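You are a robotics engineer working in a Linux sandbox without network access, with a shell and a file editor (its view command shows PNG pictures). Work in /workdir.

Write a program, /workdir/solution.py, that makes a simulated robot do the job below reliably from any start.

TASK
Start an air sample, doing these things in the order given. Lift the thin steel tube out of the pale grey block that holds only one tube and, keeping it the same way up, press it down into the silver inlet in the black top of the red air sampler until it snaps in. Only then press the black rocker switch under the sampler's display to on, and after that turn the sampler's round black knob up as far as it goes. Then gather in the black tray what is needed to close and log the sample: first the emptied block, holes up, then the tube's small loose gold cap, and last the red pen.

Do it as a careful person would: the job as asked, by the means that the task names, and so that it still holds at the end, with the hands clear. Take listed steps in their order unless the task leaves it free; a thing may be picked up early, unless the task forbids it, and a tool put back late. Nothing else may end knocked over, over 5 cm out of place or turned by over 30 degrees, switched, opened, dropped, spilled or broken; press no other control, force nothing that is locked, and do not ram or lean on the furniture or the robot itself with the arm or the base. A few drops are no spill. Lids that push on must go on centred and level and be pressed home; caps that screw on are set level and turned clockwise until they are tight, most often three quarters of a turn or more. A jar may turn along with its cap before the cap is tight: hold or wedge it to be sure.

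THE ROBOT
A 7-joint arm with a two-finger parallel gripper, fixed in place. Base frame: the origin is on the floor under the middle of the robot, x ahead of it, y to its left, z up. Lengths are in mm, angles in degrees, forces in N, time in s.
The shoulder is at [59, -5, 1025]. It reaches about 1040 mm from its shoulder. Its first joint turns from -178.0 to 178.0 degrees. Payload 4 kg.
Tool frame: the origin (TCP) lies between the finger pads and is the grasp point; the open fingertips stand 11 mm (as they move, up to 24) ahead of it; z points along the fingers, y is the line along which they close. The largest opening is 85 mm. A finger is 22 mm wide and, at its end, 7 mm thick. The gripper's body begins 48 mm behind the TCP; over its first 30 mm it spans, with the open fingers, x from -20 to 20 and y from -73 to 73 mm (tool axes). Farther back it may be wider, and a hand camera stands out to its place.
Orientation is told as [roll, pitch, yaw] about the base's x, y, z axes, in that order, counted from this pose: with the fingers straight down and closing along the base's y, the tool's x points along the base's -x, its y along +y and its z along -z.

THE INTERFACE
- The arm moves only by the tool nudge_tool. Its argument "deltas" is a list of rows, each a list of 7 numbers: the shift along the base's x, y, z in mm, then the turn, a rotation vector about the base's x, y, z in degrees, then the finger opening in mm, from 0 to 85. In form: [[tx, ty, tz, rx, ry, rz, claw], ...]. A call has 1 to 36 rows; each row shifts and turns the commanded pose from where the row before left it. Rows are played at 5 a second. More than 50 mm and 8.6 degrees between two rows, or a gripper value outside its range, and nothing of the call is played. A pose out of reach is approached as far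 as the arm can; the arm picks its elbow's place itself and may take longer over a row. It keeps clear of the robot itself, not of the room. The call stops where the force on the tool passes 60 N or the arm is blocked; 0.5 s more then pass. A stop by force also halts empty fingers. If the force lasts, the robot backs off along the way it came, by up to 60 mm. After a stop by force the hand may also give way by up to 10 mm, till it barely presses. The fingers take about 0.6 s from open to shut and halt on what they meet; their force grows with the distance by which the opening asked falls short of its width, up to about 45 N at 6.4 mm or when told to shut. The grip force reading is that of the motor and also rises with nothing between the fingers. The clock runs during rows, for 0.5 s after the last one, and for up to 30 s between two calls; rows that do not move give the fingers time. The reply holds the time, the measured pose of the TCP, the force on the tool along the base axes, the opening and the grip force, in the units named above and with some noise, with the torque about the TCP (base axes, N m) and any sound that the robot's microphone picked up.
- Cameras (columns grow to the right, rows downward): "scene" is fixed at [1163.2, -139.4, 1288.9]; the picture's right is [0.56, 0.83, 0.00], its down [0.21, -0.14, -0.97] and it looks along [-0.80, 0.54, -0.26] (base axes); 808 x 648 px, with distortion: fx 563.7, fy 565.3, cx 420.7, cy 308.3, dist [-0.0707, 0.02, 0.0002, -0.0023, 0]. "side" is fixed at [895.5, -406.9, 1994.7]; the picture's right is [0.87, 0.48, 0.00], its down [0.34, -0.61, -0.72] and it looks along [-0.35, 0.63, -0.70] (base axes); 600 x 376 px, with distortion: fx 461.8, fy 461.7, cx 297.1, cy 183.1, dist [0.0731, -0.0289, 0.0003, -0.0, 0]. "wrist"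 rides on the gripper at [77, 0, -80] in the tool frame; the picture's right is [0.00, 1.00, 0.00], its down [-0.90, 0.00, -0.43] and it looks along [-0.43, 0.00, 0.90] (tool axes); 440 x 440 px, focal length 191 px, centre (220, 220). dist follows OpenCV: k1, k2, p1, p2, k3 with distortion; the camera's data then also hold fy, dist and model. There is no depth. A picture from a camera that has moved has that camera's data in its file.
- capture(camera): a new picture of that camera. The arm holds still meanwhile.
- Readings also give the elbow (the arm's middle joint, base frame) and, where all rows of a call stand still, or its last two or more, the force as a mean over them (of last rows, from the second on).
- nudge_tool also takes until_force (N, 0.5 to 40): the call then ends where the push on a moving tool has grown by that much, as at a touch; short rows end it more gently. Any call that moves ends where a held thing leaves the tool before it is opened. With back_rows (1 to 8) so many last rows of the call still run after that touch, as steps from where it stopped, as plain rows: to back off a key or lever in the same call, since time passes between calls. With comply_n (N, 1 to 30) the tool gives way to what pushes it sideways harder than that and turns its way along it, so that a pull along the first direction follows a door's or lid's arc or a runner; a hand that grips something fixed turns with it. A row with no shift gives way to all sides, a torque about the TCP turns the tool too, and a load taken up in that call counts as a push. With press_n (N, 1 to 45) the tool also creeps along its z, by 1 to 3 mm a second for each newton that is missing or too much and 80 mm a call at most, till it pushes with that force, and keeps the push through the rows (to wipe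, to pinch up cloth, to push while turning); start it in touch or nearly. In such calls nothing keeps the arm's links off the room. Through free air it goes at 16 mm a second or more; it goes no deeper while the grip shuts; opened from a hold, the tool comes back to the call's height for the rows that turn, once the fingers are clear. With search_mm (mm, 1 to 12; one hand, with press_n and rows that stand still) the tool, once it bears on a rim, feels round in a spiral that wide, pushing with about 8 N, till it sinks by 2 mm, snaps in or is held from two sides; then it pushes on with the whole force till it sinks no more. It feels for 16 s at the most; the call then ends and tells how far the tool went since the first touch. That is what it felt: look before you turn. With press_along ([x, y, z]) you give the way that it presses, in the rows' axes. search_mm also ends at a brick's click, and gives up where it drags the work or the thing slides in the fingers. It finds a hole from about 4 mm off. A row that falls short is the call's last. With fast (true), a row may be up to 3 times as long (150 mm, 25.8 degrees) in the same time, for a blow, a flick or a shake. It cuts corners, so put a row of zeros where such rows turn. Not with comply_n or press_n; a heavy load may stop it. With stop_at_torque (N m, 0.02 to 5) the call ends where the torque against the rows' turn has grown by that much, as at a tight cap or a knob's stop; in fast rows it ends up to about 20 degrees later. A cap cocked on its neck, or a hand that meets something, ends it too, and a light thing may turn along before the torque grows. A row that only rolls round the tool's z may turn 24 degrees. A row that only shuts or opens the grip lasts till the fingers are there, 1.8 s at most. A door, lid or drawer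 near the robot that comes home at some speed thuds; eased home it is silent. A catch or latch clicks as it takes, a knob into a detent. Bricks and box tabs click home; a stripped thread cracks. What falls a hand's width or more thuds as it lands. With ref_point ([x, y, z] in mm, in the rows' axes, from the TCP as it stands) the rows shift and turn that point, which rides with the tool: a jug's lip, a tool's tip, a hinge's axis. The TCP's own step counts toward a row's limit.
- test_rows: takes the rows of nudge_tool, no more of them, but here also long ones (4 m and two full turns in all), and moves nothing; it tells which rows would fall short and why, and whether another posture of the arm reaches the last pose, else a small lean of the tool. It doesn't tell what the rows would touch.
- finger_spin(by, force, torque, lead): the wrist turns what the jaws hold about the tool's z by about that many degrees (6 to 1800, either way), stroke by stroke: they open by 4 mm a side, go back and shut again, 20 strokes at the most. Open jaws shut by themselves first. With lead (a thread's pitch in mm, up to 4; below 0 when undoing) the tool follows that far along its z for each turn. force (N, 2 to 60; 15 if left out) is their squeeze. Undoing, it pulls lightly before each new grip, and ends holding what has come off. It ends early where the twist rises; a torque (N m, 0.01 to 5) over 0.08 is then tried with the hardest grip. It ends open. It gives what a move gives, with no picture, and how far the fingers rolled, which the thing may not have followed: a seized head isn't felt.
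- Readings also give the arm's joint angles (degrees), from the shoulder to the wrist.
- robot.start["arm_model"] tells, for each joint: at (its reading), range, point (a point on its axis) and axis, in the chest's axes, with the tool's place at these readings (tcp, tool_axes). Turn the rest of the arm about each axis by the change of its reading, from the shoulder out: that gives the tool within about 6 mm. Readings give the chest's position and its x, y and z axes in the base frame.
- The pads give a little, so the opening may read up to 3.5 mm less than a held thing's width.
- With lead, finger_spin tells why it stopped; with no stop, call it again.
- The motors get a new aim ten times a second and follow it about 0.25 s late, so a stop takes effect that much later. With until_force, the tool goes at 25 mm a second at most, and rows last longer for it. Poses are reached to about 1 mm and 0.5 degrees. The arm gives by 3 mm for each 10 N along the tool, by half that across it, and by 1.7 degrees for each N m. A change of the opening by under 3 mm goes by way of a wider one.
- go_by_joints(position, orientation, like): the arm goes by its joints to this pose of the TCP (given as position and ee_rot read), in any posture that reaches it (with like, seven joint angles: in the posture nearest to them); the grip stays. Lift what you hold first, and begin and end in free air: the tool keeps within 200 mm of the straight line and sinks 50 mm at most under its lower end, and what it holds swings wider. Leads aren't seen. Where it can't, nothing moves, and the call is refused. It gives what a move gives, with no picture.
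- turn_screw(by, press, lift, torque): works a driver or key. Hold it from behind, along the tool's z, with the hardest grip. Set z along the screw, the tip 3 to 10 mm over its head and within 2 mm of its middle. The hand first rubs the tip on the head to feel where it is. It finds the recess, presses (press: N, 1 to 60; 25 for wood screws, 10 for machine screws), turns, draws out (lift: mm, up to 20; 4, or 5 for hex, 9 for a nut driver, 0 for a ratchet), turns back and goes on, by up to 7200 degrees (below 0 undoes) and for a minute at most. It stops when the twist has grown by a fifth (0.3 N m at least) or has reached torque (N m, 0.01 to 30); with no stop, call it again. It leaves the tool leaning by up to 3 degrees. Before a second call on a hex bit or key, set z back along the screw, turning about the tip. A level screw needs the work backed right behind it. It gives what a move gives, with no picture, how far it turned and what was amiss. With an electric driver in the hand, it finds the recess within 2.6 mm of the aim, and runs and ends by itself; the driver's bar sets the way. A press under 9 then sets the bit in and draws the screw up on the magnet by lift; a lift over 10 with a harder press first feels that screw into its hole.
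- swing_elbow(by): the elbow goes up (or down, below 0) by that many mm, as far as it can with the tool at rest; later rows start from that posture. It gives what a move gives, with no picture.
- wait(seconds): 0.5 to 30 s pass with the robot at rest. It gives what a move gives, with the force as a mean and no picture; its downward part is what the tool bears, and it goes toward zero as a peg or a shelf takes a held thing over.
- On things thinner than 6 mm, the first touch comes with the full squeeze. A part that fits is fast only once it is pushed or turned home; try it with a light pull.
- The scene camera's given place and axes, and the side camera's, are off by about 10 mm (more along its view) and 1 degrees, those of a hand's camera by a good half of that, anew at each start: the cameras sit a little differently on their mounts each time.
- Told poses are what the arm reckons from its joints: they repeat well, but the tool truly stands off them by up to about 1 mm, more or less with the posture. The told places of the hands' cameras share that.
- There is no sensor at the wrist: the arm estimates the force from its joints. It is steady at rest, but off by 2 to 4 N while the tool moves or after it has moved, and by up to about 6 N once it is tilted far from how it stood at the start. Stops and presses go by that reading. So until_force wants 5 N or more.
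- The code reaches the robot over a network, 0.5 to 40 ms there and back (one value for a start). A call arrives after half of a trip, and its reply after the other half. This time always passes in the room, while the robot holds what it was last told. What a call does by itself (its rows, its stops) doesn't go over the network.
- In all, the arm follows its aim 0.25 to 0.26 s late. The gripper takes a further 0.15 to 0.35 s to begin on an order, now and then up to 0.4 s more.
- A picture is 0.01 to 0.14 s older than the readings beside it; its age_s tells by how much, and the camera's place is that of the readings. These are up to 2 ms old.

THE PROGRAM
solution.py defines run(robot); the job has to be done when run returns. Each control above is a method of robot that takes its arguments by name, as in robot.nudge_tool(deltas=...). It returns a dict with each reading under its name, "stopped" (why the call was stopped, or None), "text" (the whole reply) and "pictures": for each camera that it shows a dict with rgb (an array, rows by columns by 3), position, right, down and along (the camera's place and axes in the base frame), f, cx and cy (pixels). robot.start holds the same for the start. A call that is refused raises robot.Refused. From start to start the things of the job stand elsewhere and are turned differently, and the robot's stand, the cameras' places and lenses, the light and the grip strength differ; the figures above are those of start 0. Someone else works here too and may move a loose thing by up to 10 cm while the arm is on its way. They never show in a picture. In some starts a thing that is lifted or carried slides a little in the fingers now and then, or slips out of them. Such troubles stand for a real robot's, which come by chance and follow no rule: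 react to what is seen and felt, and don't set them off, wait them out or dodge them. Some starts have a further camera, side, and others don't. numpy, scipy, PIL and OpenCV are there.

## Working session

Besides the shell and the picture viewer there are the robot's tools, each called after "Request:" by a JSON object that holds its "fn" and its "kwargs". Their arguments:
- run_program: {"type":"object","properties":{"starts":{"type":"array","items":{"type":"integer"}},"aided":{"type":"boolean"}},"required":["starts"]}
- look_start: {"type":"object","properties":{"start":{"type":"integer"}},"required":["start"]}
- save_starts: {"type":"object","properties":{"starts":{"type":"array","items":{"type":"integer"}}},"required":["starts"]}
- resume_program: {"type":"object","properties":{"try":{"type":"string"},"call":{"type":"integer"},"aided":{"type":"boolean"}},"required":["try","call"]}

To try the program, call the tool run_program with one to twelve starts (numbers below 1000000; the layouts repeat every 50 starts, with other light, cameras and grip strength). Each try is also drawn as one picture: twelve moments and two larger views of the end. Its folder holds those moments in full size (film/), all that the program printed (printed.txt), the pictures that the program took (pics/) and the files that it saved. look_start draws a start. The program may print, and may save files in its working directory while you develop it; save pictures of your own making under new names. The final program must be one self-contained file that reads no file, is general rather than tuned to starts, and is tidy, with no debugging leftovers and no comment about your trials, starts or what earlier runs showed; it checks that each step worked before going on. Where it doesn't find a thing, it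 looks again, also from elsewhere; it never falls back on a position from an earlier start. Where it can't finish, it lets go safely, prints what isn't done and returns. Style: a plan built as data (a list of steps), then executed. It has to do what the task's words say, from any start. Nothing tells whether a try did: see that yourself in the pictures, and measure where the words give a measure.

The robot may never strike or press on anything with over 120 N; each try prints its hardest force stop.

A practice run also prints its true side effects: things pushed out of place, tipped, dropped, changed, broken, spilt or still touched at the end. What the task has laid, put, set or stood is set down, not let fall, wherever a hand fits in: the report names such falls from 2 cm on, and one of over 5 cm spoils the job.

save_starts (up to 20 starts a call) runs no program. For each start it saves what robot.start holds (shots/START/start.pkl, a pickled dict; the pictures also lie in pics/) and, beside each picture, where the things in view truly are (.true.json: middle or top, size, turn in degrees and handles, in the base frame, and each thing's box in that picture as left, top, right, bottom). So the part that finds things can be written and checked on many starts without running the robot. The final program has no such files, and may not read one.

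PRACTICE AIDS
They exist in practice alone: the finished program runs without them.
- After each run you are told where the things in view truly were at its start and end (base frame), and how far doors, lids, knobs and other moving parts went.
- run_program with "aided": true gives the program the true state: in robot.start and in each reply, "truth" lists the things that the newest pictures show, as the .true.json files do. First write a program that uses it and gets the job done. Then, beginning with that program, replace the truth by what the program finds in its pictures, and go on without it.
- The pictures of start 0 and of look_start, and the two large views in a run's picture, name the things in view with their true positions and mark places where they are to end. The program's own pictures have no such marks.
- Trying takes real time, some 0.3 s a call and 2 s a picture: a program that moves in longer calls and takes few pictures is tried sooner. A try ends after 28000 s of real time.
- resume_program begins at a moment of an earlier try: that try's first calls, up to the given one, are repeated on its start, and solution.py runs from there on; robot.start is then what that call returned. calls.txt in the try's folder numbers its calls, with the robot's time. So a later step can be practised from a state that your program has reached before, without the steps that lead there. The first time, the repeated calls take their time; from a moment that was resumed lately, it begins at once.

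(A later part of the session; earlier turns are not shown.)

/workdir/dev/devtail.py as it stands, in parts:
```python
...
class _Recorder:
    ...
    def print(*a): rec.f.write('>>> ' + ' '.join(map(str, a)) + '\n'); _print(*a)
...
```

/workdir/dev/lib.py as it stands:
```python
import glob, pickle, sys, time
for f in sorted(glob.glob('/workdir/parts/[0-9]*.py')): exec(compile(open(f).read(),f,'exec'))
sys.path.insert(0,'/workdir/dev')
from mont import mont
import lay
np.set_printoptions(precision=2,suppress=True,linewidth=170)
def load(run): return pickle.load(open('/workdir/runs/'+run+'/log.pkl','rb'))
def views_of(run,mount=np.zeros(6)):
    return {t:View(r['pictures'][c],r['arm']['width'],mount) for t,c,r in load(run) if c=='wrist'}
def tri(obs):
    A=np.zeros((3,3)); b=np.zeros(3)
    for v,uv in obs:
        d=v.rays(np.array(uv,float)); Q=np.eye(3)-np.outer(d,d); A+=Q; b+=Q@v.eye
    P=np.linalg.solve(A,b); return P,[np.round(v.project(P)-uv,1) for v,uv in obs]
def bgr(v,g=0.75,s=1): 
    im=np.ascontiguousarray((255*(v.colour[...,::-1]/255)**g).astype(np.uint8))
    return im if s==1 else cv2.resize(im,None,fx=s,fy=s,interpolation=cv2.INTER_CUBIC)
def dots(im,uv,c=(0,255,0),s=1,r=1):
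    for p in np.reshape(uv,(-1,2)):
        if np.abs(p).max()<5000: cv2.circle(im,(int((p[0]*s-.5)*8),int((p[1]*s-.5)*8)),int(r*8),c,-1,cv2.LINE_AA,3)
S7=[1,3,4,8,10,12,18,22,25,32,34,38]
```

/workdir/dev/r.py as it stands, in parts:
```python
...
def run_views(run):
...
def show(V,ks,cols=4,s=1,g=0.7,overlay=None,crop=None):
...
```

```bash
cd /workdir && cat parts/20_cam.py; cat dev/r.py dev/tr.sh dev/mk.sh dev/x5.py dev/devtail.py
```

```text
# ---------------------------------------------------------------- the hand and its camera

CAMERA_AT = np.array([77.0, 0.0, -80.0])
CAMERA_AXES = turn(Y, -25.5) @ turn(Z, 90)


def finger_parts(opening):
    """Convex pieces that hold the fingers and their links, each as the corners of its two faces in the tool frame."""
    tip, inner = fingertip(opening), opening / 2
    knuckle = (62 + opening / 12, -64 - opening / 4)
    profiles = [(11, [(inner, tip), (inner + 7.5, tip), (inner + 14, tip - 32), (inner + 14, tip - 38), (inner, tip - 38)]),
                (15, [(inner, tip - 38), (inner + 14, tip - 38), (inner + 30, tip - 46), knuckle, (42, -100), (20, -100)]),
                (20, [(inner, tip - 52), (inner + 15, tip - 52), (24, -85), (5, -85)])]
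    return [np.array([[[x, side * y, z] for y, z in profile] for x in (-half, half)]) for half, profile in profiles for side in (-1, 1)]


def corners_of(box):
    return np.array(list(itertools.product(*np.transpose(box))), float)


def sample(image, pixels):
    return map_coordinates(image, [pixels[..., 1] - 0.5, pixels[..., 0] - 0.5], order=1, mode="nearest")


class View:
    """A picture of the wrist camera, with the camera's place corrected by the mount's error."""

    def __init__(self, picture, opening, mount):
        self.colour = cv2.GaussianBlur(picture["rgb"].astype(np.float32), (0, 0), 0.7)
        self.grey = self.colour.mean(2)
        red, green, blue = np.moveaxis(self.colour, 2, 0)
        self.redness = red - np.maximum(green, blue)
        self.goldness = np.minimum(red, green) - blue
        self.focal, self.centre = picture["f"], np.array([picture["cx"], picture["cy"]])
        told = np.column_stack([picture["right"], picture["down"], picture["along"]])
        self.told_eye, self.told_axes = np.array(picture["position"], float), Rotation.from_matrix(told).as_matrix()
        self.tool_axes = self.told_axes @ CAMERA_AXES.T
        self.tcp = self.told_eye - self.tool_axes @ CAMERA_AT
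        self.opening = opening
        self.remount(mount)
        self.mask_hand()

    def remount(self, mount):
        self.eye = self.told_eye + self.told_axes @ mount[:3]
        self.axes = self.told_axes @ Rotation.from_rotvec(mount[3:6], degrees=True).as_matrix()

    def from_tool(self, points):
        return points @ self.tool_axes.T + self.tcp

    def project(self, points):
        seen = (points - self.eye) @ self.axes
        return seen[..., :2] / np.maximum(seen[..., 2:], 1.0) * self.focal + self.centre

    def rays(self, pixels):
        plane = (np.asarray(pixels, float) - self.centre) / self.focal
        return unit(np.concatenate([plane, np.ones_like(plane[..., :1])], -1)) @ self.axes.T

    def on_level(self, pixels, z):
        rays = self.rays(pixels)
        return self.eye + rays * (z - self.eye[2]) / np.minimum(rays[..., 2:], -1e-3)

    def mask_hand(self):
        """Mark the pixels that the hand does not hide as free."""
        hidden = np.zeros(self.grey.shape, np.uint8)
        for points in [*finger_parts(self.opening), corners_of([[-30, -45, -110], [24, 45, -50]])]:
            pixels = self.project(self.from_tool(points.reshape(-1, 3)))
            cv2.fillConvexPoly(hidden, cv2.convexHull(np.clip(pixels, -5000, 5000).astype(np.int32)), 1)
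        hidden[[0, -1]] = hidden[:, [0, -1]] = 1
        self.free = 1 - cv2.dilate(hidden, np.ones((3, 3), np.uint8)).astype(np.float32)

    def shows(self, pixels):
        return sample(self.free, pixels) > 0.99

    def across(self, edges):
        """Pixels of edge samples, and the directions in the picture from their dark to their bright side."""
        pixels = self.project(edges[..., 0, :])
        along = self.project(edges[..., 0, :] + 0.2 * edges[..., 1, :]) - pixels
        normal = along[..., ::-1] * [1, -1] / (np.linalg.norm(along, axis=-1, keepdims=True) + 1e-9)
        bright = self.project(edges[..., 0, :] + 0.2 * edges[..., 2, :]) - pixels
        return pixels, normal * np.sign(np.sum(bright * normal, -1, keepdims=True))

    def trace(self, image, edges, reach):
        """The steepest rise of the image within reach pixels of each edge sample: place, direction, height."""
        pixels, normal = self.across(edges)
        offsets = np.arange(-reach - 1, reach + 1.01, 0.25)
        profile = sample(image, pixels[:, None] + offsets[:, None] * normal[:, None])
        rise = profile[:, 4:] - profile[:, :-4]
        best = np.argmax(rise[:, 2:-2], 1) + 2
        before, peak, after = np.take_along_axis(rise, best[:, None] + [-2, 0, 2], 1).T
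        shift = offsets[2:-2][best] + 0.5 * np.clip(0.5 * (before - after) / np.minimum(before - 2 * peak + after, -1e-6), -1, 1)
        return pixels + shift[:, None] * normal, normal, peak


def pad_edges(opening):
    """Edges of the pale strips on the sides of the finger pads, in the tool frame."""
    near, far, tip = opening / 2 + 1.42, opening / 2 + 6.61, fingertip(opening) - 3.08
    strip = np.array([[11, near, tip], [11, far, tip], [11, far, tip - 33.93], [11, near, tip - 33.93]])
    return np.vstack([outline(strip * [1, side, 1], 3, margin=0.25) for side in (-1, 1)])


def pads_seen(view):
    edges = pad_edges(view.opening) @ view.tool_axes.T
    edges[:, 0] += view.tcp
    return edges


def shared_features(views):
    """Pairs of views with the pixels of the features that both show."""
    sift = cv2.SIFT_create(1500, contrastThreshold=0.01, enable_precise_upscale=True)
    found = []
    for view in views:
        mask = cv2.erode(view.free.astype(np.uint8), np.ones((13, 13), np.uint8))
        points, looks = sift.detectAndCompute((255 * (view.grey / 255) ** 0.6).astype(np.uint8), mask)
        if len(points) > 20:
            found.append((view, np.array([point.pt for point in points]) + 0.5, looks))
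    for (a, pixels_a, looks_a), (b, pixels_b, looks_b) in itertools.combinations(found, 2):
        pairs = [(best.queryIdx, best.trainIdx) for best, second in cv2.BFMatcher().knnMatch(looks_a, looks_b, k=2)
                 if best.distance < 0.75 * second.distance]
        if len(pairs) >= 8 and np.linalg.norm(a.eye - b.eye) > 30:
            first, second = np.transpose(pairs)
            yield a, b, pixels_a[first], pixels_b[second]


def ray_gap(a, b, pixels_a, pixels_b):
    """By how many pixels the two rays to each shared feature miss each other."""
    base, rays_a, rays_b = unit(b.eye - a.eye), a.rays(pixels_a), b.rays(pixels_b)
    plane_a, plane_b = np.cross(base, rays_a), np.cross(base, rays_b)
    return a.focal * np.sum(plane_a * rays_b, 1) / np.sqrt(np.sum(plane_a ** 2 + plane_b ** 2, 1))


def calibrate(views):
    """The mount's error (shift and turn in camera axes), from the pads and from features seen twice."""
    def remount(mount):
        for view in views:
            view.remount(mount)

    steps = np.arange(-18.0, 18.1)
    shifts = np.array(list(itertools.product(steps, steps, steps)))
    remount(np.zeros(6))
    edges = pads_seen(views[0])
    normal = views[0].across(edges)[1]
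    down, right = np.gradient(cv2.GaussianBlur(np.mean([np.log(view.grey + 10) for view in views], 0), (0, 0), 1.0))
    column, row = np.moveaxis(views[0].project(edges[:, 0] - (shifts @ views[0].told_axes.T)[:, None]).astype(int), -1, 0)
    rise = right[row, column] * normal[:, 0] + down[row, column] * normal[:, 1]
    mount = np.r_[shifts[np.argmax(np.clip(rise, -0.05, 0.12).mean(1))], 0, 0, 0]
    remount(mount)
    for view in views:
        view.mask_hand()
    features = list(shared_features(views))
    for reach, slack in ((2.5, 8), (1.5, 2), (1.5, 1)):
        remount(mount)
        pads = [(view, pads_seen(view), *view.trace(view.grey, pads_seen(view), reach)) for view in views]
        fits = [np.abs(ray_gap(*pair)) < slack for pair in features]

        def errors(guess):
            remount(guess)
            return np.concatenate(
                [np.sum((view.project(edges[:, 0]) - pixels) * normal, 1)[peak > 2] for view, edges, pixels, normal, peak in pads]
                + [ray_gap(*pair)[fit] for pair, fit in zip(features, fits)] + [guess[3:] * 0.3])

        mount = least_squares(errors, mount, loss="cauchy", f_scale=slack / 4).x
    remount(mount)
    return mount


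exec(open('/workdir/dev/lib.py').read())
def run_views(run):
    start,calls=pickle.load(open(f'/workdir/runs/{run}/calls.pkl','rb'))
    def views(mount):
        out=[]
        for i,(n,k,r) in enumerate(calls):
            if n=='wait': w=r['width']
            if n=='capture': out.append(View(r['pictures']['wrist'],w,mount)); out[-1].call=i+1
        return out
    import os
    f=f'/workdir/runs/{run}/mount.npy'
    if not os.path.exists(f): np.save(f,calibrate(views(np.zeros(6))[:6]))
    return views(np.load(f))
def show(V,ks,cols=4,s=1,g=0.7,overlay=None,crop=None):
    ims=[]
    for k in ks:
        im=bgr(V[k],g,s)
        for name,pose in (overlay or []): dots(im,V[k].project(place(SHAPES[name].edges[:,0],np.array(pose,float))),(0,255,0),s,1)
        if crop: im=im[int(crop[1]*s):int(crop[3]*s),int(crop[0]*s):int(crop[2]*s)]
        ims.append(im)
    mont(ims,cols,'/workdir/dev/a.png',labels=list(ks))
#!/bin/bash
# compact trace: tr.sh RUN [from-pattern] [lines]
sed -E 's/ T=\[[^]]*\]//; s/ q=\[[^]]*\]//; s/, /,/g; s/ +$//' /workdir/runs/$1/trace.txt | grep -v " go_by .*w=[0-9.]*$" | grep -A${3:-1000} -m1 -- "${2:-==}" | cut -c1-190
#!/bin/bash
# mk.sh script run [step title]: parts + recorder + script, with MOUNT and THINGS (as before that step) of the run
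cd /workdir; cat parts/[0-9]*.py dev/devtail.py > solution.py; echo "_run2 = run" >> solution.py; cat $1 >> solution.py
python3 - "$2" "${3:-zzz}" >> solution.py <<'P'
import sys,re
exec(open('/workdir/dev/r.py').read())
run,title=sys.argv[1:3]
run_views(run); print('\nMOUNT =',np.load(f'/workdir/runs/{run}/mount.npy').tolist())
last=''
for l in open(f'/workdir/runs/{run}/trace.txt'):
    if l.startswith('== '+title): break
    if l.startswith('   '): last=l
print('THINGS = {'+', '.join(f'"{k.strip()}": np.array({v})' for k,v in re.findall(r'([a-z ]+)=(\[[^]]*\])',last))+'}')
P


def _run(robot):
    job = Job(robot); job.mount = np.array(MOUNT); job.things.update(THINGS); job.room.absent = ["tube"]
    job.arm.sounds.append("snap"); job.arm.opening = job.arm.width
    job.homes.update(block=THINGS["block"], sampler=THINGS["sampler"]); job.doubted["block"] = np.array([510, 115, 852, 0.])
    for step in PLAN[6:]:
        if not perform(job, step): return print("Not done", step.title)
    print("done")


# ---- development only
import pickle, time as _time, traceback
_run = run
class _Recorder:
    def __init__(s, robot):
        s.r = robot; s.start = robot.start; s.Refused = robot.Refused; s.calls = []; s.f = open('trace.txt', 'w'); s.pics = 0
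    def __getattr__(s, name):
        def call(**k):
            try: rep = getattr(s.r, name)(**k)
            except s.Refused as e:
                s.calls.append((name, k, str(e))); s.f.write(f'{len(s.calls)} {name} REFUSED {e}\n'); raise
            s.calls.append((name, k, dict(rep)))
            if name == 'capture': s.f.write(f'{len(s.calls)} picture {s.pics}\n'); s.pics += 1
            elif name == 'test_rows':
                if 'fall short' in rep['text']: s.f.write(f'{len(s.calls)} test_rows {rep["text"][:200]!r}\n')
            elif name != 'wait':
                h = [l for l in rep['text'].splitlines() if l.startswith('heard')]
                s.f.write(f'{len(s.calls)} {name[:5]} {len(k.get("deltas", []))} t={rep["t"]} p={rep["position"]} F={rep["ft_force"]} T={rep["torque"]} w={rep["width"]} q={np.round(rep["joint angles"]).astype(int).tolist()} {h or ""} {(rep["stopped"] or "")[:110]}\n')
            return rep
        return call
def run(robot):
    rec = _Recorder(robot)
    global print, perform, note
    def note(*a): rec.f.write('... ' + ' '.join(str(round(x, 2)) if isinstance(x, float) else str(x) for x in a) + '\n')
    _print, _perform, _approach = print, perform, Job.approach
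    def print(*a): rec.f.write('>>> ' + ' '.join(map(str, a)) + '\n'); _print(*a)
    def perform(job, step):
        rec.f.write(f'== {step.title}\n'); ok = _perform(job, step)
        rec.f.write('   ' + ' '.join(f'{k}={np.round(v, 1).tolist()}' for k, v in job.things.items() if k != 'robot') + '\n'); return ok
    def approach(job, name, way_of, choices):
        c = _approach(job, name, way_of, choices); rec.f.write(f'-- {way_of.__name__} {c}\n'); return c
    Job.approach = approach
    try: _run(rec)
    except Exception: print(traceback.format_exc()[-900:])
    finally:
        rec.f.close(); pickle.dump((dict(rec.start), rec.calls), open('calls.pkl', 'wb')); print, perform, Job.approach = _print, _perform, _approach
```

View /workdir/runs/035_start134/film.png

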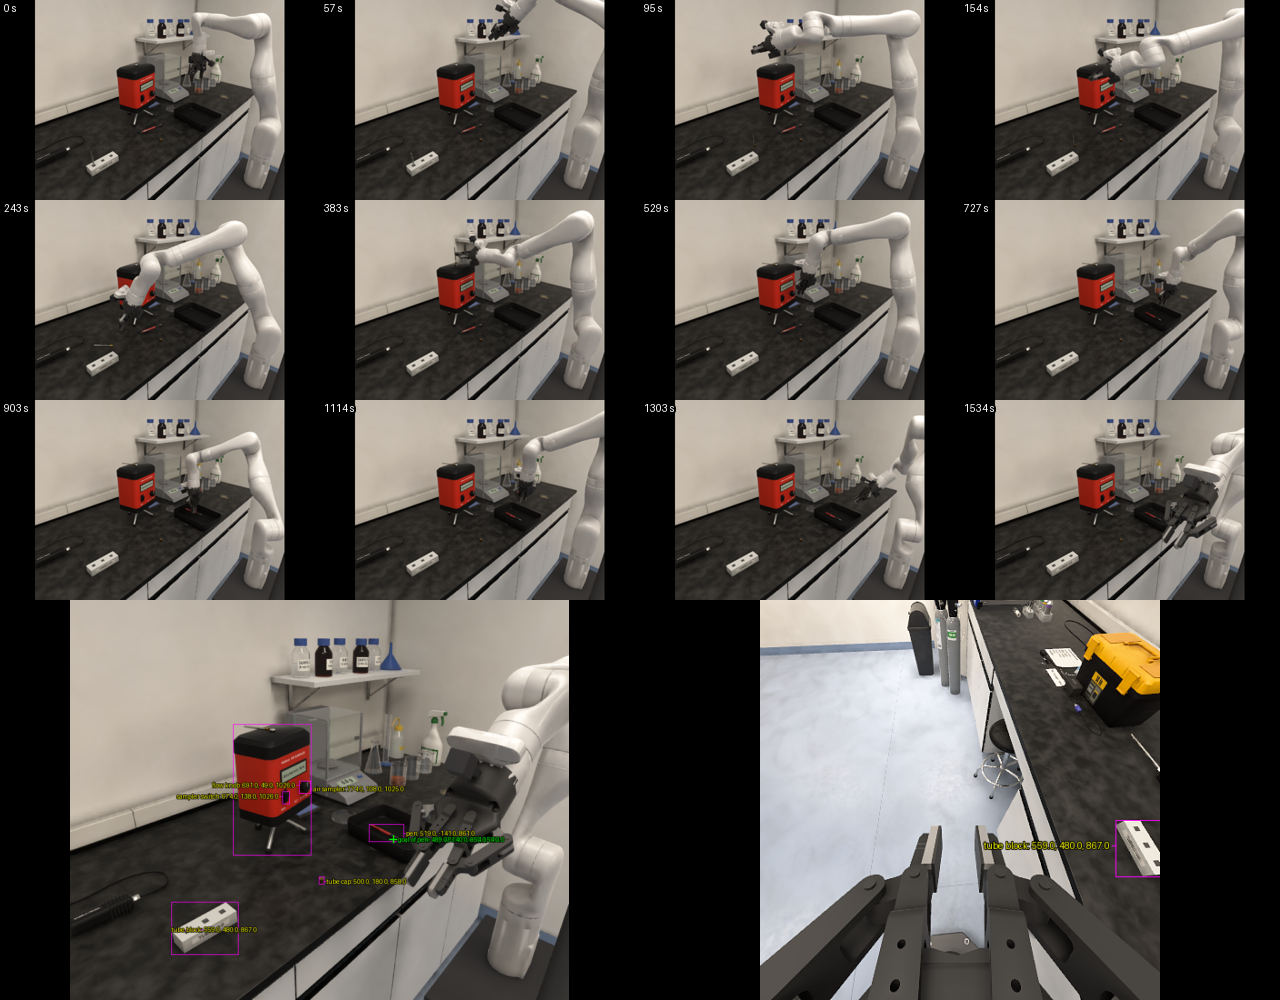

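```bash
cd /workdir && dev/tr.sh 035_start134 "== press the tube" 2000 | grep -v picture | awk 'NR<=150' | sed -E 's/; the commanded.*//; s/nudge //' | cut -c1-130
```

```text
== press the tube into the inlet
49 2 t=81.6 p=[487.2,445.2,953.9] F=[0.9,-4.4,-0.7] w=40.4
-- tube_way (70,0,0,0.5,0)
52 21 t=87.5 p=[556.4,518.9,924.8] F=[-0.6,-4.8,-0.1] w=40.4
53 2 t=89.1 p=[555.8,518.2,924.7] F=[-0.6,-4.2,0.6] w=6.0
54 5 t=90.8 p=[556.1,518.4,970.3] F=[0.0,-3.9,-1.5] w=6.0
55 23 t=94.6 p=[658.5,300.3,1309.8] F=[1.9,-10.5,-0.8] w=0.0 ['heard: thud'] stopped in row 17: the held thing left the tool
>>> press the tube into the inlet: stopped in row 17: the held thing left the tool
56 2 t=95.6 p=[657.6,305.6,1308.6] F=[0.5,-5.5,-0.7] w=0.0
57 2 t=96.9 p=[657.6,305.6,1308.5] F=[0.2,-5.9,-0.8] w=14.0
59 10 t=99.5 p=[509.2,362.7,1039.1] F=[0.3,-1.7,1.0] w=14.0
68 8 t=110.5 p=[576.4,200.7,1041.1] F=[0.5,-0.3,1.1] w=14.0
93 go_by_joints REFUSED it found no way there; nothing moved
99 2 t=163.4 p=[547.6,310.7,947.9] F=[0.1,-4.5,-1.1] w=40.0
-- tube_way (70,0,0,0.5,0)
102 22 t=169.4 p=[632.9,365.3,917.5] F=[0.9,-3.3,-0.1] w=40.0
103 2 t=171.0 p=[632.9,365.3,917.4] F=[1.0,-2.8,0.5] w=6.0
104 2 t=171.9 p=[632.7,365.4,932.7] F=[0.5,-3.2,-1.1] w=6.0
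105 20 t=174.0 p=[650.0,328.7,1077.6] F=[1.3,-4.9,0.2] w=0.0  stopped in row 8: the held thing left the tool
>>> press the tube into the inlet: stopped in row 8: the held thing left the tool
106 2 t=174.9 p=[649.0,330.4,1074.2] F=[1.3,-3.6,0.0] w=0.0
107 2 t=176.3 p=[649.0,330.4,1074.2] F=[0.9,-3.6,-0.3] w=14.0
129 6 t=219.0 p=[658.4,385.8,979.0] F=[0.7,-2.0,0.7] w=14.0
130 2 t=220.4 p=[658.5,385.6,978.5] F=[0.2,-1.7,0.5] w=30.0
-- gather_way ('lying tube',Grip(side=0,tilt=18,lean=0,skew=0,spot=8,opening=30),(0,0,30),180,0,44)
133 21 t=226.3 p=[679.4,406.6,877.7] F=[1.0,-3.1,1.0] w=30.0
134 2 t=227.6 p=[679.3,407.0,878.6] F=[0.7,-2.0,2.3] w=12.0
135 7 t=229.4 p=[679.1,406.5,878.6] F=[0.6,-3.2,1.8] w=12.0  stopped in row 6: the force on the tool changed by as much as was ask
136 2 t=230.7 p=[679.8,406.9,878.6] F=[0.5,-2.6,1.0] w=6.4
137 3 t=231.8 p=[679.1,407.0,892.3] F=[1.1,-1.7,0.7] w=0.0  stopped in row 3: the held thing left the tool
>>> press the tube into the inlet: stopped in row 3: the held thing left the tool
138 2 t=232.8 p=[679.1,406.9,892.8] F=[1.0,-1.3,1.1] w=0.0
139 2 t=234.5 p=[678.9,406.9,892.8] F=[1.1,-1.3,0.9] w=14.0
140 6 t=236.3 p=[661.7,392.9,959.6] F=[0.2,-1.2,0.2] w=14.0
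142 4 t=237.8 p=[609.5,294.8,1041.2] F=[-0.4,-1.8,-2.1] w=14.0
152 2 t=256.2 p=[655.6,386.7,979.0] F=[0.9,-0.5,0.0] w=30.0
-- gather_way ('lying tube',Grip(side=0,tilt=18,lean=0,skew=0,spot=8,opening=30),(0,0,30),180,0,44)
155 21 t=262.1 p=[681.0,407.7,877.7] F=[0.2,-3.3,1.6] w=30.0
156 2 t=263.5 p=[681.1,408.0,878.4] F=[0.1,-2.1,3.1] w=12.0
157 7 t=265.3 p=[680.9,407.7,878.4] F=[-0.3,-2.7,2.8] w=12.0  stopped in row 6: the force on the tool changed by as much as was as
158 2 t=266.6 p=[680.9,407.7,878.4] F=[0.1,-2.3,1.4] w=6.4
159 3 t=267.8 p=[680.4,406.9,907.0] F=[0.9,-1.0,-0.2] w=0.0
>>> press the tube into the inlet: the lying tube slipped out
160 2 t=268.6 p=[680.3,406.9,906.5] F=[0.9,-0.8,0.2] w=0.0  stopped in row 2: the held thing left the tool
161 2 t=270.0 p=[680.3,406.9,906.5] F=[1.2,-0.6,0.3] w=14.0
163 6 t=271.8 p=[610.0,295.0,1039.9] F=[-0.2,0.0,-0.3] w=14.0
172 2 t=291.7 p=[637.9,357.1,963.4] F=[2.3,-1.4,2.2] w=30.0
-- gather_way ('lying tube',Grip(side=0,tilt=36,lean=0,skew=0,spot=8,opening=30),(0,0,30),180,0,44)
175 21 t=297.6 p=[684.2,396.8,878.6] F=[1.9,-3.3,-1.1] w=30.0
176 2 t=298.9 p=[684.2,396.8,878.8] F=[2.2,-3.2,-1.0] w=12.0
177 7 t=301.0 p=[684.4,396.8,878.2] F=[2.3,-3.2,-0.4] w=12.0  stopped in row 7: the force on the tool changed by as much as was as
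178 2 t=306.8 p=[684.4,396.8,878.2] F=[2.4,-2.8,-0.5] w=6.4
179 3 t=307.9 p=[683.7,397.6,906.7] F=[0.9,-2.2,0.5] w=6.4
180 22 t=312.9 p=[485.2,-141.2,952.0] F=[0.6,-3.4,0.4] w=6.4
181 10 t=315.4 p=[485.5,-140.7,906.4] F=[0.6,-2.5,0.7] w=6.4
182 18 t=318.4 p=[485.4,-140.7,881.8] F=[1.6,-2.3,1.8] w=6.4  stopped in row 12: the force on the tool changed by as much as was a
183 2 t=319.9 p=[485.3,-140.7,881.8] F=[1.1,-2.3,0.9] w=20.0
184 8 t=322.1 p=[425.9,-167.0,971.7] F=[0.4,-2.4,0.2] w=20.0
188 13 t=326.4 p=[684.0,54.3,1259.7] F=[1.9,-4.5,-0.7] w=20.0
205 2 t=355.1 p=[512.8,-128.9,986.4] F=[0.9,-0.8,-0.1] w=26.0
-- lying_tube_way (86,0,1.3,0)
208 22 t=361.2 p=[501.4,-136.2,880.6] F=[0.1,-1.0,1.1] w=26.0
209 2 t=362.5 p=[501.7,-136.1,881.1] F=[0.8,-1.3,2.0] w=12.0
210 7 t=364.0 p=[501.6,-136.1,881.1] F=[0.4,-1.7,1.9] w=12.0  stopped in row 5: the force on the tool changed by as much as was as
211 2 t=365.3 p=[501.6,-135.9,881.1] F=[0.4,-1.5,2.2] w=6.4
212 8 t=367.4 p=[501.3,-135.1,951.6] F=[-0.3,-0.8,0.4] w=6.4
213 33 t=375.4 p=[736.5,99.9,1298.1] F=[0.1,-7.1,-2.5] w=6.4
214 2 t=376.3 p=[736.8,100.6,1292.3] F=[0.0,-7.6,-0.2] w=6.4
215 30 t=382.8 p=[737.1,100.8,1258.7] F=[-0.2,-5.5,-1.1] w=0.0  stopped in row 30: the force on the tool changed by as much as was
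216 2 t=384.5 p=[734.7,101.3,1274.6] F=[-0.4,-7.8,-0.4] w=0.0
217 18 t=388.7 p=[734.1,101.2,1250.4] F=[0.8,-5.2,-1.4] w=0.0
218 2 t=389.6 p=[741.3,102.5,1275.6] F=[-0.6,-5.4,-2.0] w=0.0
219 18 t=393.8 p=[741.1,102.5,1250.5] F=[-0.2,-5.8,-0.9] w=0.0
220 3 t=394.9 p=[729.1,100.7,1277.3] F=[1.2,-7.7,-2.2] w=0.0
221 20 t=399.4 p=[729.0,100.5,1246.8] F=[0.0,-6.7,-0.5] w=0.0
222 4 t=400.9 p=[746.7,102.7,1276.9] F=[-0.3,-6.1,-0.6] w=0.0
223 16 t=404.6 p=[746.9,103.4,1252.5] F=[-0.5,-7.2,0.6] w=0.0
224 3 t=405.8 p=[740.1,98.1,1275.8] F=[0.6,-6.7,-2.2] w=0.0
225 18 t=409.9 p=[740.1,98.9,1250.7] F=[-1.4,-7.2,-1.8] w=0.0
226 2 t=410.9 p=[739.2,104.7,1277.1] F=[0.2,-6.8,-1.7] w=0.0
227 18 t=415.0 p=[739.2,105.6,1251.8] F=[-0.4,-7.4,-0.4] w=0.0
228 2 t=416.0 p=[736.1,99.1,1278.0] F=[0.5,-5.8,-2.2] w=0.0
229 18 t=420.1 p=[736.3,98.4,1251.7] F=[0.6,-5.4,0.2] w=0.0
230 2 t=421.1 p=[734.6,104.1,1278.8] F=[-0.6,-6.7,-1.4] w=0.0
231 18 t=425.9 p=[734.8,104.7,1254.3] F=[1.0,-6.6,-1.1] w=0.0
232 2 t=426.9 p=[744.1,102.9,1279.9] F=[-0.3,-6.2,-2.6] w=0.0
233 18 t=431.0 p=[744.1,102.7,1254.3] F=[0.1,-7.0,0.0] w=0.0
234 2 t=432.1 p=[730.3,100.7,1280.6] F=[0.2,-6.3,-1.2] w=0.0
235 18 t=436.3 p=[730.6,100.8,1255.5] F=[1.6,-8.4,-1.3] w=0.0
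236 3 t=437.7 p=[733.6,101.4,1281.3] F=[0.8,-7.1,-1.6] w=0.0
237 20 t=442.2 p=[733.5,100.9,1251.3] F=[-0.8,-6.5,-2.8] w=0.0
238 4 t=444.4 p=[742.7,102.5,1280.0] F=[-0.2,-6.5,-0.8] w=0.0
239 16 t=448.9 p=[742.5,102.7,1256.6] F=[0.6,-6.9,-1.6] w=0.0
240 4 t=450.4 p=[724.0,99.4,1281.1] F=[0.5,-7.3,-1.1] w=0.0
241 20 t=455.0 p=[724.5,99.6,1249.8] F=[-0.9,-6.1,-1.0] w=0.0
242 4 t=457.2 p=[751.1,104.0,1279.5] F=[0.3,-6.9,-2.1] w=0.0
243 16 t=461.7 p=[751.7,103.9,1256.2] F=[0.7,-7.6,-1.4] w=0.0
244 4 t=463.4 p=[737.4,102.0,1279.7] F=[1.7,-6.3,0.0] w=0.0
245 20 t=467.9 p=[737.8,101.9,1249.7] F=[1.1,-7.2,-1.0] w=0.0
246 4 t=469.4 p=[738.4,101.0,1279.6] F=[-0.1,-5.6,-0.9] w=0.0
247 16 t=473.1 p=[738.0,101.2,1255.7] F=[-1.0,-5.4,0.0] w=0.0
248 4 t=474.8 p=[737.7,101.7,1278.8] F=[-2.5,-7.6,-1.8] w=0.0
249 22 t=479.8 p=[737.7,101.6,1245.9] F=[0.3,-7.0,-0.7] w=0.0
250 5 t=482.6 p=[738.8,102.4,1277.5] F=[0.0,-4.6,-0.8] w=0.0
251 16 t=487.1 p=[738.6,101.6,1255.9] F=[0.9,-6.2,-0.5] w=0.0
252 5 t=489.4 p=[738.0,101.2,1278.6] F=[-1.0,-5.7,-1.1] w=0.0
253 23 t=494.5 p=[737.9,101.9,1243.8] F=[-2.0,-7.7,-2.2] w=0.0
254 6 t=497.0 p=[738.4,101.6,1278.6] F=[1.3,-5.3,-0.7] w=0.0
255 16 t=500.7 p=[738.5,101.6,1255.3] F=[-0.5,-4.4,0.1] w=0.0
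>>> press the tube into the inlet: the tube did not snap in
256 2 t=501.6 p=[738.5,101.4,1255.3] F=[-0.7,-4.4,0.8] w=0.0
257 2 t=502.8 p=[738.5,101.4,1255.3] F=[-0.9,-4.4,0.8] w=14.0
258 6 t=504.5 p=[672.9,91.8,1278.3] F=[0.2,-6.4,-1.7] w=14.0
329 10 t=642.7 p=[387.9,-28.9,1279.8] F=[0.5,-2.8,1.4] w=14.0
333 7 t=645.9 p=[330.4,189.5,1280.4] F=[0.1,-3.5,0.9] w=14.0
341 go_by_joints REFUSED it found no way there; nothing moved
347 8 t=660.3 p=[382.0,269.3,1280.3] F=[-0.4,-1.2,-0.9] w=14.0
351 8 t=663.7 p=[478.5,35.3,1279.6] F=[1.2,-4.7,0.0] w=14.0
355 6 t=669.4 p=[685.0,55.0,1259.7] F=[1.2,-3.5,-0.3] w=14.0
369 2 t=693.0 p=[604.6,75.6,982.0] F=[1.0,-0.7,1.4] w=26.0
-- lying_tube_way (102,0,0.6,80)
>>> press the tube into the inlet: the way is no longer open
372 6 t=695.9 p=[601.7,62.7,1050.9] F=[1.6,-1.5,-0.3] w=26.0
374 3 t=701.4 p=[602.3,65.3,978.7] F=[1.2,-1.4,0.9] w=26.0
375 2 t=702.7 p=[602.3,65.1,978.7] F=[1.2,-1.3,0.7] w=30.0
-- gather_way ('lying tube',Grip(side=0,tilt=18,lean=0,skew=0,spot=8,opening=30),(0,0,0),180,0,44)
378 22 t=708.8 p=[609.2,98.3,879.9] F=[0.8,-2.2,1.1] w=30.0
379 2 t=710.2 p=[609.2,98.3,879.9] F=[0.7,-1.8,1.1] w=12.0
380 7 t=711.7 p=[609.3,98.0,878.5] F=[-0.2,-1.8,2.5] w=12.0  stopped in row 5: the force on the tool changed by as much as was ask
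381 2 t=713.1 p=[609.3,98.0,878.5] F=[0.4,-1.8,1.8] w=9.6
382 3 t=714.2 p=[608.7,97.5,906.7] F=[1.5,0.4,-0.6] w=9.6
383 18 t=718.4 p=[490.0,-140.7,952.4] F=[0.5,-2.2,0.0] w=9.6
384 10 t=720.9 p=[490.1,-140.1,906.2] F=[1.5,-2.7,1.2] w=9.6
385 18 t=723.8 p=[489.9,-139.5,882.6] F=[0.1,-3.4,2.6] w=9.6  stopped in row 12: the force on the tool changed by as much as was a
386 2 t=725.2 p=[489.8,-139.5,882.5] F=[0.1,-3.9,1.8] w=23.6
387 8 t=727.3 p=[454.9,-137.3,987.4] F=[0.6,-1.6,2.1] w=23.6
391 12 t=731.5 p=[683.0,54.1,1260.6] F=[0.7,-5.1,1.3] w=23.6
405 2 t=752.9 p=[524.8,-142.2,985.9] F=[2.7,0.2,0.7] w=25.6
-- lying_tube_way (86,0,0.6,0)
408 21 t=758.8 p=[517.1,-142.3,881.1] F=[-1.0,-1.6,0.6] w=25.6
409 2 t=760.1 p=[516.8,-142.4,881.2] F=[-0.4,-1.1,1.4] w=11.6
410 7 t=761.6 p=[516.6,-142.4,881.2] F=[-0.4,-0.8,1.8] w=11.6  stopped in row 5: the force on the tool changed by as much as was a
411 2 t=762.9 p=[516.7,-142.4,881.3] F=[0.0,-1.4,1.9] w=10.0
412 8 t=765.0 p=[515.6,-142.4,951.5] F=[0.2,-2.0,0.1] w=10.0
413 25 t=770.7 p=[736.6,101.2,1298.2] F=[-0.4,-6.8,-1.3] w=10.0
414 2 t=771.6 p=[736.8,102.1,1292.8] F=[-0.4,-8.0,-1.8] w=10.0
415 30 t=776.9 p=[736.0,102.0,1266.2] F=[0.5,-6.8,-0.4] w=10.0  stopped in row 24: the force on the tool changed by as much as was
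416 2 t=777.9 p=[734.7,101.1,1278.5] F=[-0.5,-5.5,-0.3] w=10.0
417 20 t=781.0 p=[734.4,100.9,1266.4] F=[-2.0,-6.9,1.6] w=10.0  stopped in row 13: the force on the tool changed by as much as was
418 2 t=781.9 p=[742.0,102.0,1278.3] F=[-0.4,-5.8,-1.9] w=10.0
```

```bash
cd /workdir && dev/tr.sh 035_start135 "== put the block" 2000 | sed -E 's/; the commanded.*//; s/nudge //' | cut -c1-150 | awk 'NR<=48'; python - <<'E'
exec(open('/workdir/dev/r.py').read())
V=run_views('035_start135')
print([(i,v.call) for i,v in enumerate(V)][-45:])
k=[i for i,v in enumerate(V) if v.call>275][0]
show(V,range(k,k+8),4,0.8)
E
```

```text
== put the block in the tray
124 2 t=213.6 p=[229.4,603.1,987.1] F=[-0.4,0.6,0.4] w=62.5
-- gather_way ('block',Grip(side=180,tilt=0,lean=0,skew=0,spot=0,opening=62),(0,32,0),180,70,44)
126 picture 18
127 22 t=219.7 p=[229.3,603.4,881.2] F=[-0.2,0.3,1.9] w=62.5
129 picture 19
130 2 t=222.7 p=[229.4,603.5,881.6] F=[-0.3,0.9,1.4] w=42.0
131 3 t=223.9 p=[228.8,603.1,909.8] F=[-0.1,1.1,-1.3] w=42.0
132 22 t=226.9 p=[357.9,345.2,919.5] F=[-0.3,-0.2,-0.7] w=0.0  stopped in row 13: the held thing left the tool
>>> put the block in the tray: stopped in row 13: the held thing left the tool
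133 2 t=227.8 p=[357.6,345.6,919.4] F=[0.0,-0.4,-0.4] w=0.0
134 2 t=229.2 p=[357.6,345.6,919.3] F=[0.1,-0.5,-0.3] w=14.0
136 11 t=231.9 p=[321.4,219.3,1040.0] F=[0.1,1.8,-0.3] w=14.0
138 picture 20
143 picture 21
146 2 t=256.9 p=[293.7,424.1,1002.5] F=[-0.8,0.1,0.7] w=50.0
-- roll_way ('tipped block',Grip(side=0,tilt=0,lean=0,skew=0,spot=0,opening=50),array([229.40121784,602.72743922,852.        ,322.95887215]),220,0)
148 picture 22
>>> put the block in the tray: the tipped block is not where it was
150 10 t=260.9 p=[284.4,291.9,1040.4] F=[1.3,0.8,1.0] w=50.0
152 picture 23
157 picture 24
162 2 t=283.5 p=[264.3,448.4,999.8] F=[0.9,0.6,-0.4] w=50.0
-- roll_way ('tipped block',Grip(side=180,tilt=18,lean=0,skew=0,spot=0,opening=50),array([229.40121784,602.72743922,852.        ,322.95887215]),220,0)
164 picture 25
>>> put the block in the tray: the tipped block is not where it was
169 picture 26
174 picture 27
179 2 t=318.9 p=[264.9,448.5,999.8] F=[0.5,0.5,0.0] w=50.0
-- roll_way ('tipped block',Grip(side=180,tilt=18,lean=0,skew=0,spot=0,opening=50),array([229.40121784,602.72743922,852.        ,322.95887215]),220,0)
181 picture 28
>>> put the block in the tray: the tipped block is not where it was
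186 picture 29
191 picture 30
195 picture 31
199 picture 32
206 picture 33
220 picture 34
222 7 t=403.2 p=[331.1,188.2,1279.6] F=[0.3,0.7,0.1] w=50.0
224 picture 35
231 picture 36
235 picture 37
237 8 t=421.9 p=[382.3,268.6,1280.3] F=[-0.5,1.3,0.9] w=50.0
239 picture 38
241 8 t=425.9 p=[478.1,36.6,1280.1] F=[0.3,2.6,0.3] w=50.0
243 picture 39
245 15 t=435.4 p=[292.2,423.4,987.2] F=[0.6,0.8,-0.3] w=50.0
246 2 t=436.7 p=[292.2,423.4,987.2] F=[0.5,0.7,-0.3] w=62.0
[(37, 235), (38, 239), (39, 243), (40, 248), (41, 252), (42, 257), (43, 264), (44, 269), (45, 274), (46, 280), (47, 285), (48, 290), (49, 294), (50, 298), (51, 305), (52, 314), (53, 318), (54, 326), (55, 334), (56, 338), (57, 342), (58, 347), (59, 351), (60, 356), (61, 360), (62, 364), (63, 371), (64, 381), (65, 385), (66, 391), (67, 398), (68, 402), (69, 406), (70, 411), (71, 414), (72, 419), (73, 424), (74, 430), (75, 433), (76, 438), (77, 443), (78, 448), (79, 452), (80, 457), (81, 465)]
```

View /workdir/dev/a.png

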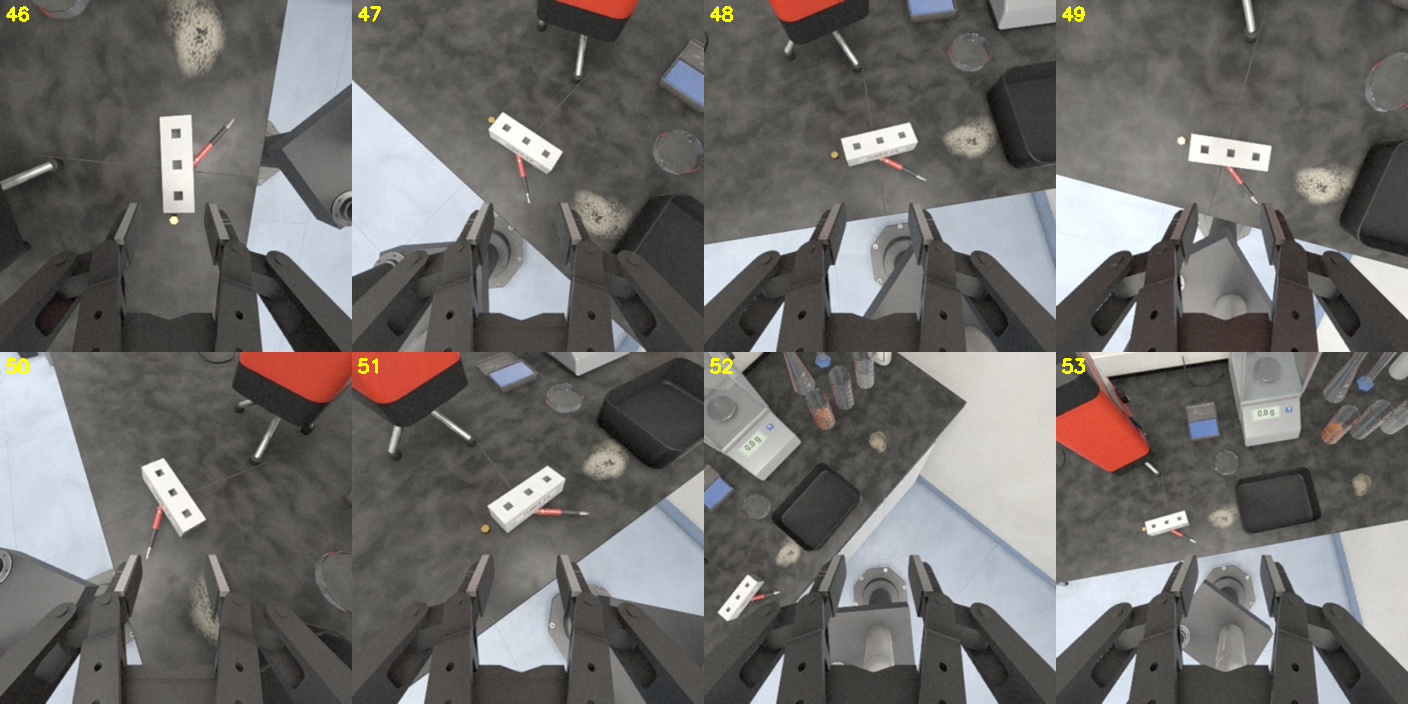

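```bash
cd /workdir && cat parts/10_geo.py | sed -n 1,125p; python - <<'E'
exec(open('/workdir/dev/r.py').read())
V=run_views('035_start134')
ks=[i for i,v in enumerate(V) if 258<v.call<365]
print([(i,V[i].call) for i in ks])
show(V,[ks[j] for j in (0,1,2,6,7,8,9,10)],4,0.8)
E
```

```text
# ---------------------------------------------------------------- geometry

X, Y, Z = np.eye(3)
FINGERS_DOWN = np.diag([-1.0, 1.0, -1.0])


class Tool(namedtuple("Tool", "at axes")):
    """A pose of the tool, or a stack of them: the TCP and the tool's axes as columns."""

    def shifted(self, by):
        return Tool(self.at + by, self.axes)

    def backed(self, distance):
        return self.shifted(-distance * self.axes[..., 2])

    def turned(self, axis, angle, about):
        rotation = turn(axis, angle)
        return Tool(about + rotation @ (self.at - about), rotation @ self.axes)

    def placed(self, pose):
        """From the frame of a thing that stands at a pose to the base frame."""
        return Tool(place(self.at, pose), turn(Z, pose[3]) @ self.axes)

    def within(self, pose):
        """From the base frame to that of a thing."""
        return Tool(local(self.at, pose), turn(Z, -pose[3]) @ self.axes)

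    def carries(self, points):
        return self.at[..., None, :] + points @ np.swapaxes(self.axes, -1, -2)


def unit(v):
    v = np.asarray(v, float)
    return v / np.linalg.norm(v, axis=-1, keepdims=True)


def flat(v):
    return np.asarray(v, float) * [1, 1, 0]


def at_height(p, z):
    return np.array([p[0], p[1], z], float)


def wrap(angle, period=360):
    return (angle + period / 2) % period - period / 2


def heading(angle):
    return np.array([np.cos(np.radians(angle)), np.sin(np.radians(angle)), 0.0])


def bearing(v):
    return np.degrees(np.arctan2(v[1], v[0]))


def turn(axis, angle):
    """Rotation matrix, or a stack of them, about an axis."""
    return Rotation.from_rotvec(np.multiply.outer(angle, axis), degrees=True).as_matrix()


def aim(azimuth, tilt):
    """Tool axes with the fingers tilted from straight down toward an azimuth, camera on that side."""
    return turn(Z, azimuth) @ turn(Y, 180 - tilt) @ turn(Z, 180)


def place(points, pose):
    """Points of a thing that stands at pose = (x, y, z, yaw), in the base frame."""
    return np.asarray(points, float) @ turn(Z, pose[3]).T + pose[:3]


def local(points, pose):
    return (points - pose[:3]) @ turn(Z, pose[3])


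def twist(start, end):
    """The rotation vector that takes one set of axes to another."""
    return Rotation.from_matrix(end @ np.swapaxes(start, -1, -2)).as_rotvec(degrees=True)


def glide(poses, step, angle):
    """The stack of tool poses along straight lines through the given ones, at most step and angle apart."""
    points, axes = [poses[0].at[None]], [poses[0].axes[None]]
    for start, end in zip(poses, poses[1:]):
        shift, spin = end.at - start.at, twist(start.axes, end.axes)
        count = int(max(np.linalg.norm(shift) / step, np.linalg.norm(spin) / angle)) + 1
        shares = np.arange(1, count + 1) / count
        points.append(start.at + np.outer(shares, shift))
        axes.append(turn(spin, shares) @ start.axes)
    return Tool(np.vstack(points), np.vstack(axes))


def fingertip(opening):
    """How far the fingertips stand ahead of the TCP."""
    return np.sqrt(57.15 ** 2 - (opening / 2 - 5.7) ** 2) - 32.85


def outline(corners, spacing, margin=0.12):
    """Samples along a flat convex polygon: rows of (point, direction along it, direction inward)."""
    corners = np.asarray(corners, float)
    rows = []
    for a, b in zip(corners, np.roll(corners, -1, 0)):
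        along, inward = unit(b - a), corners.mean(0) - a
        inward = unit(inward - along * (inward @ along))
        count = max(2, round(np.linalg.norm(b - a) / spacing))
        rows += [(a + (b - a) * share, along, inward) for share in np.linspace(margin, 1 - margin, count)]
    return np.array(rows)


def rectangle(half_x, half_y, z, x=0.0):
    return [[x - half_x, -half_y, z], [x + half_x, -half_y, z], [x + half_x, half_y, z], [x - half_x, half_y, z]]


def hexagon(across_flats, z):
    return [heading(angle) * across_flats / np.sqrt(3) + Z * z for angle in range(0, 360, 60)]


def placed_edges(edges, pose):
    moved = edges @ turn(Z, pose[3]).T
    moved[:, 0] += pose[:3]
    return moved


[(29, 265), (30, 270), (31, 277), (32, 287), (33, 292), (34, 297), (35, 305), (36, 311), (37, 319), (38, 327), (39, 331), (40, 335), (41, 339), (42, 345), (43, 349), (44, 353), (45, 357), (46, 363)]
```

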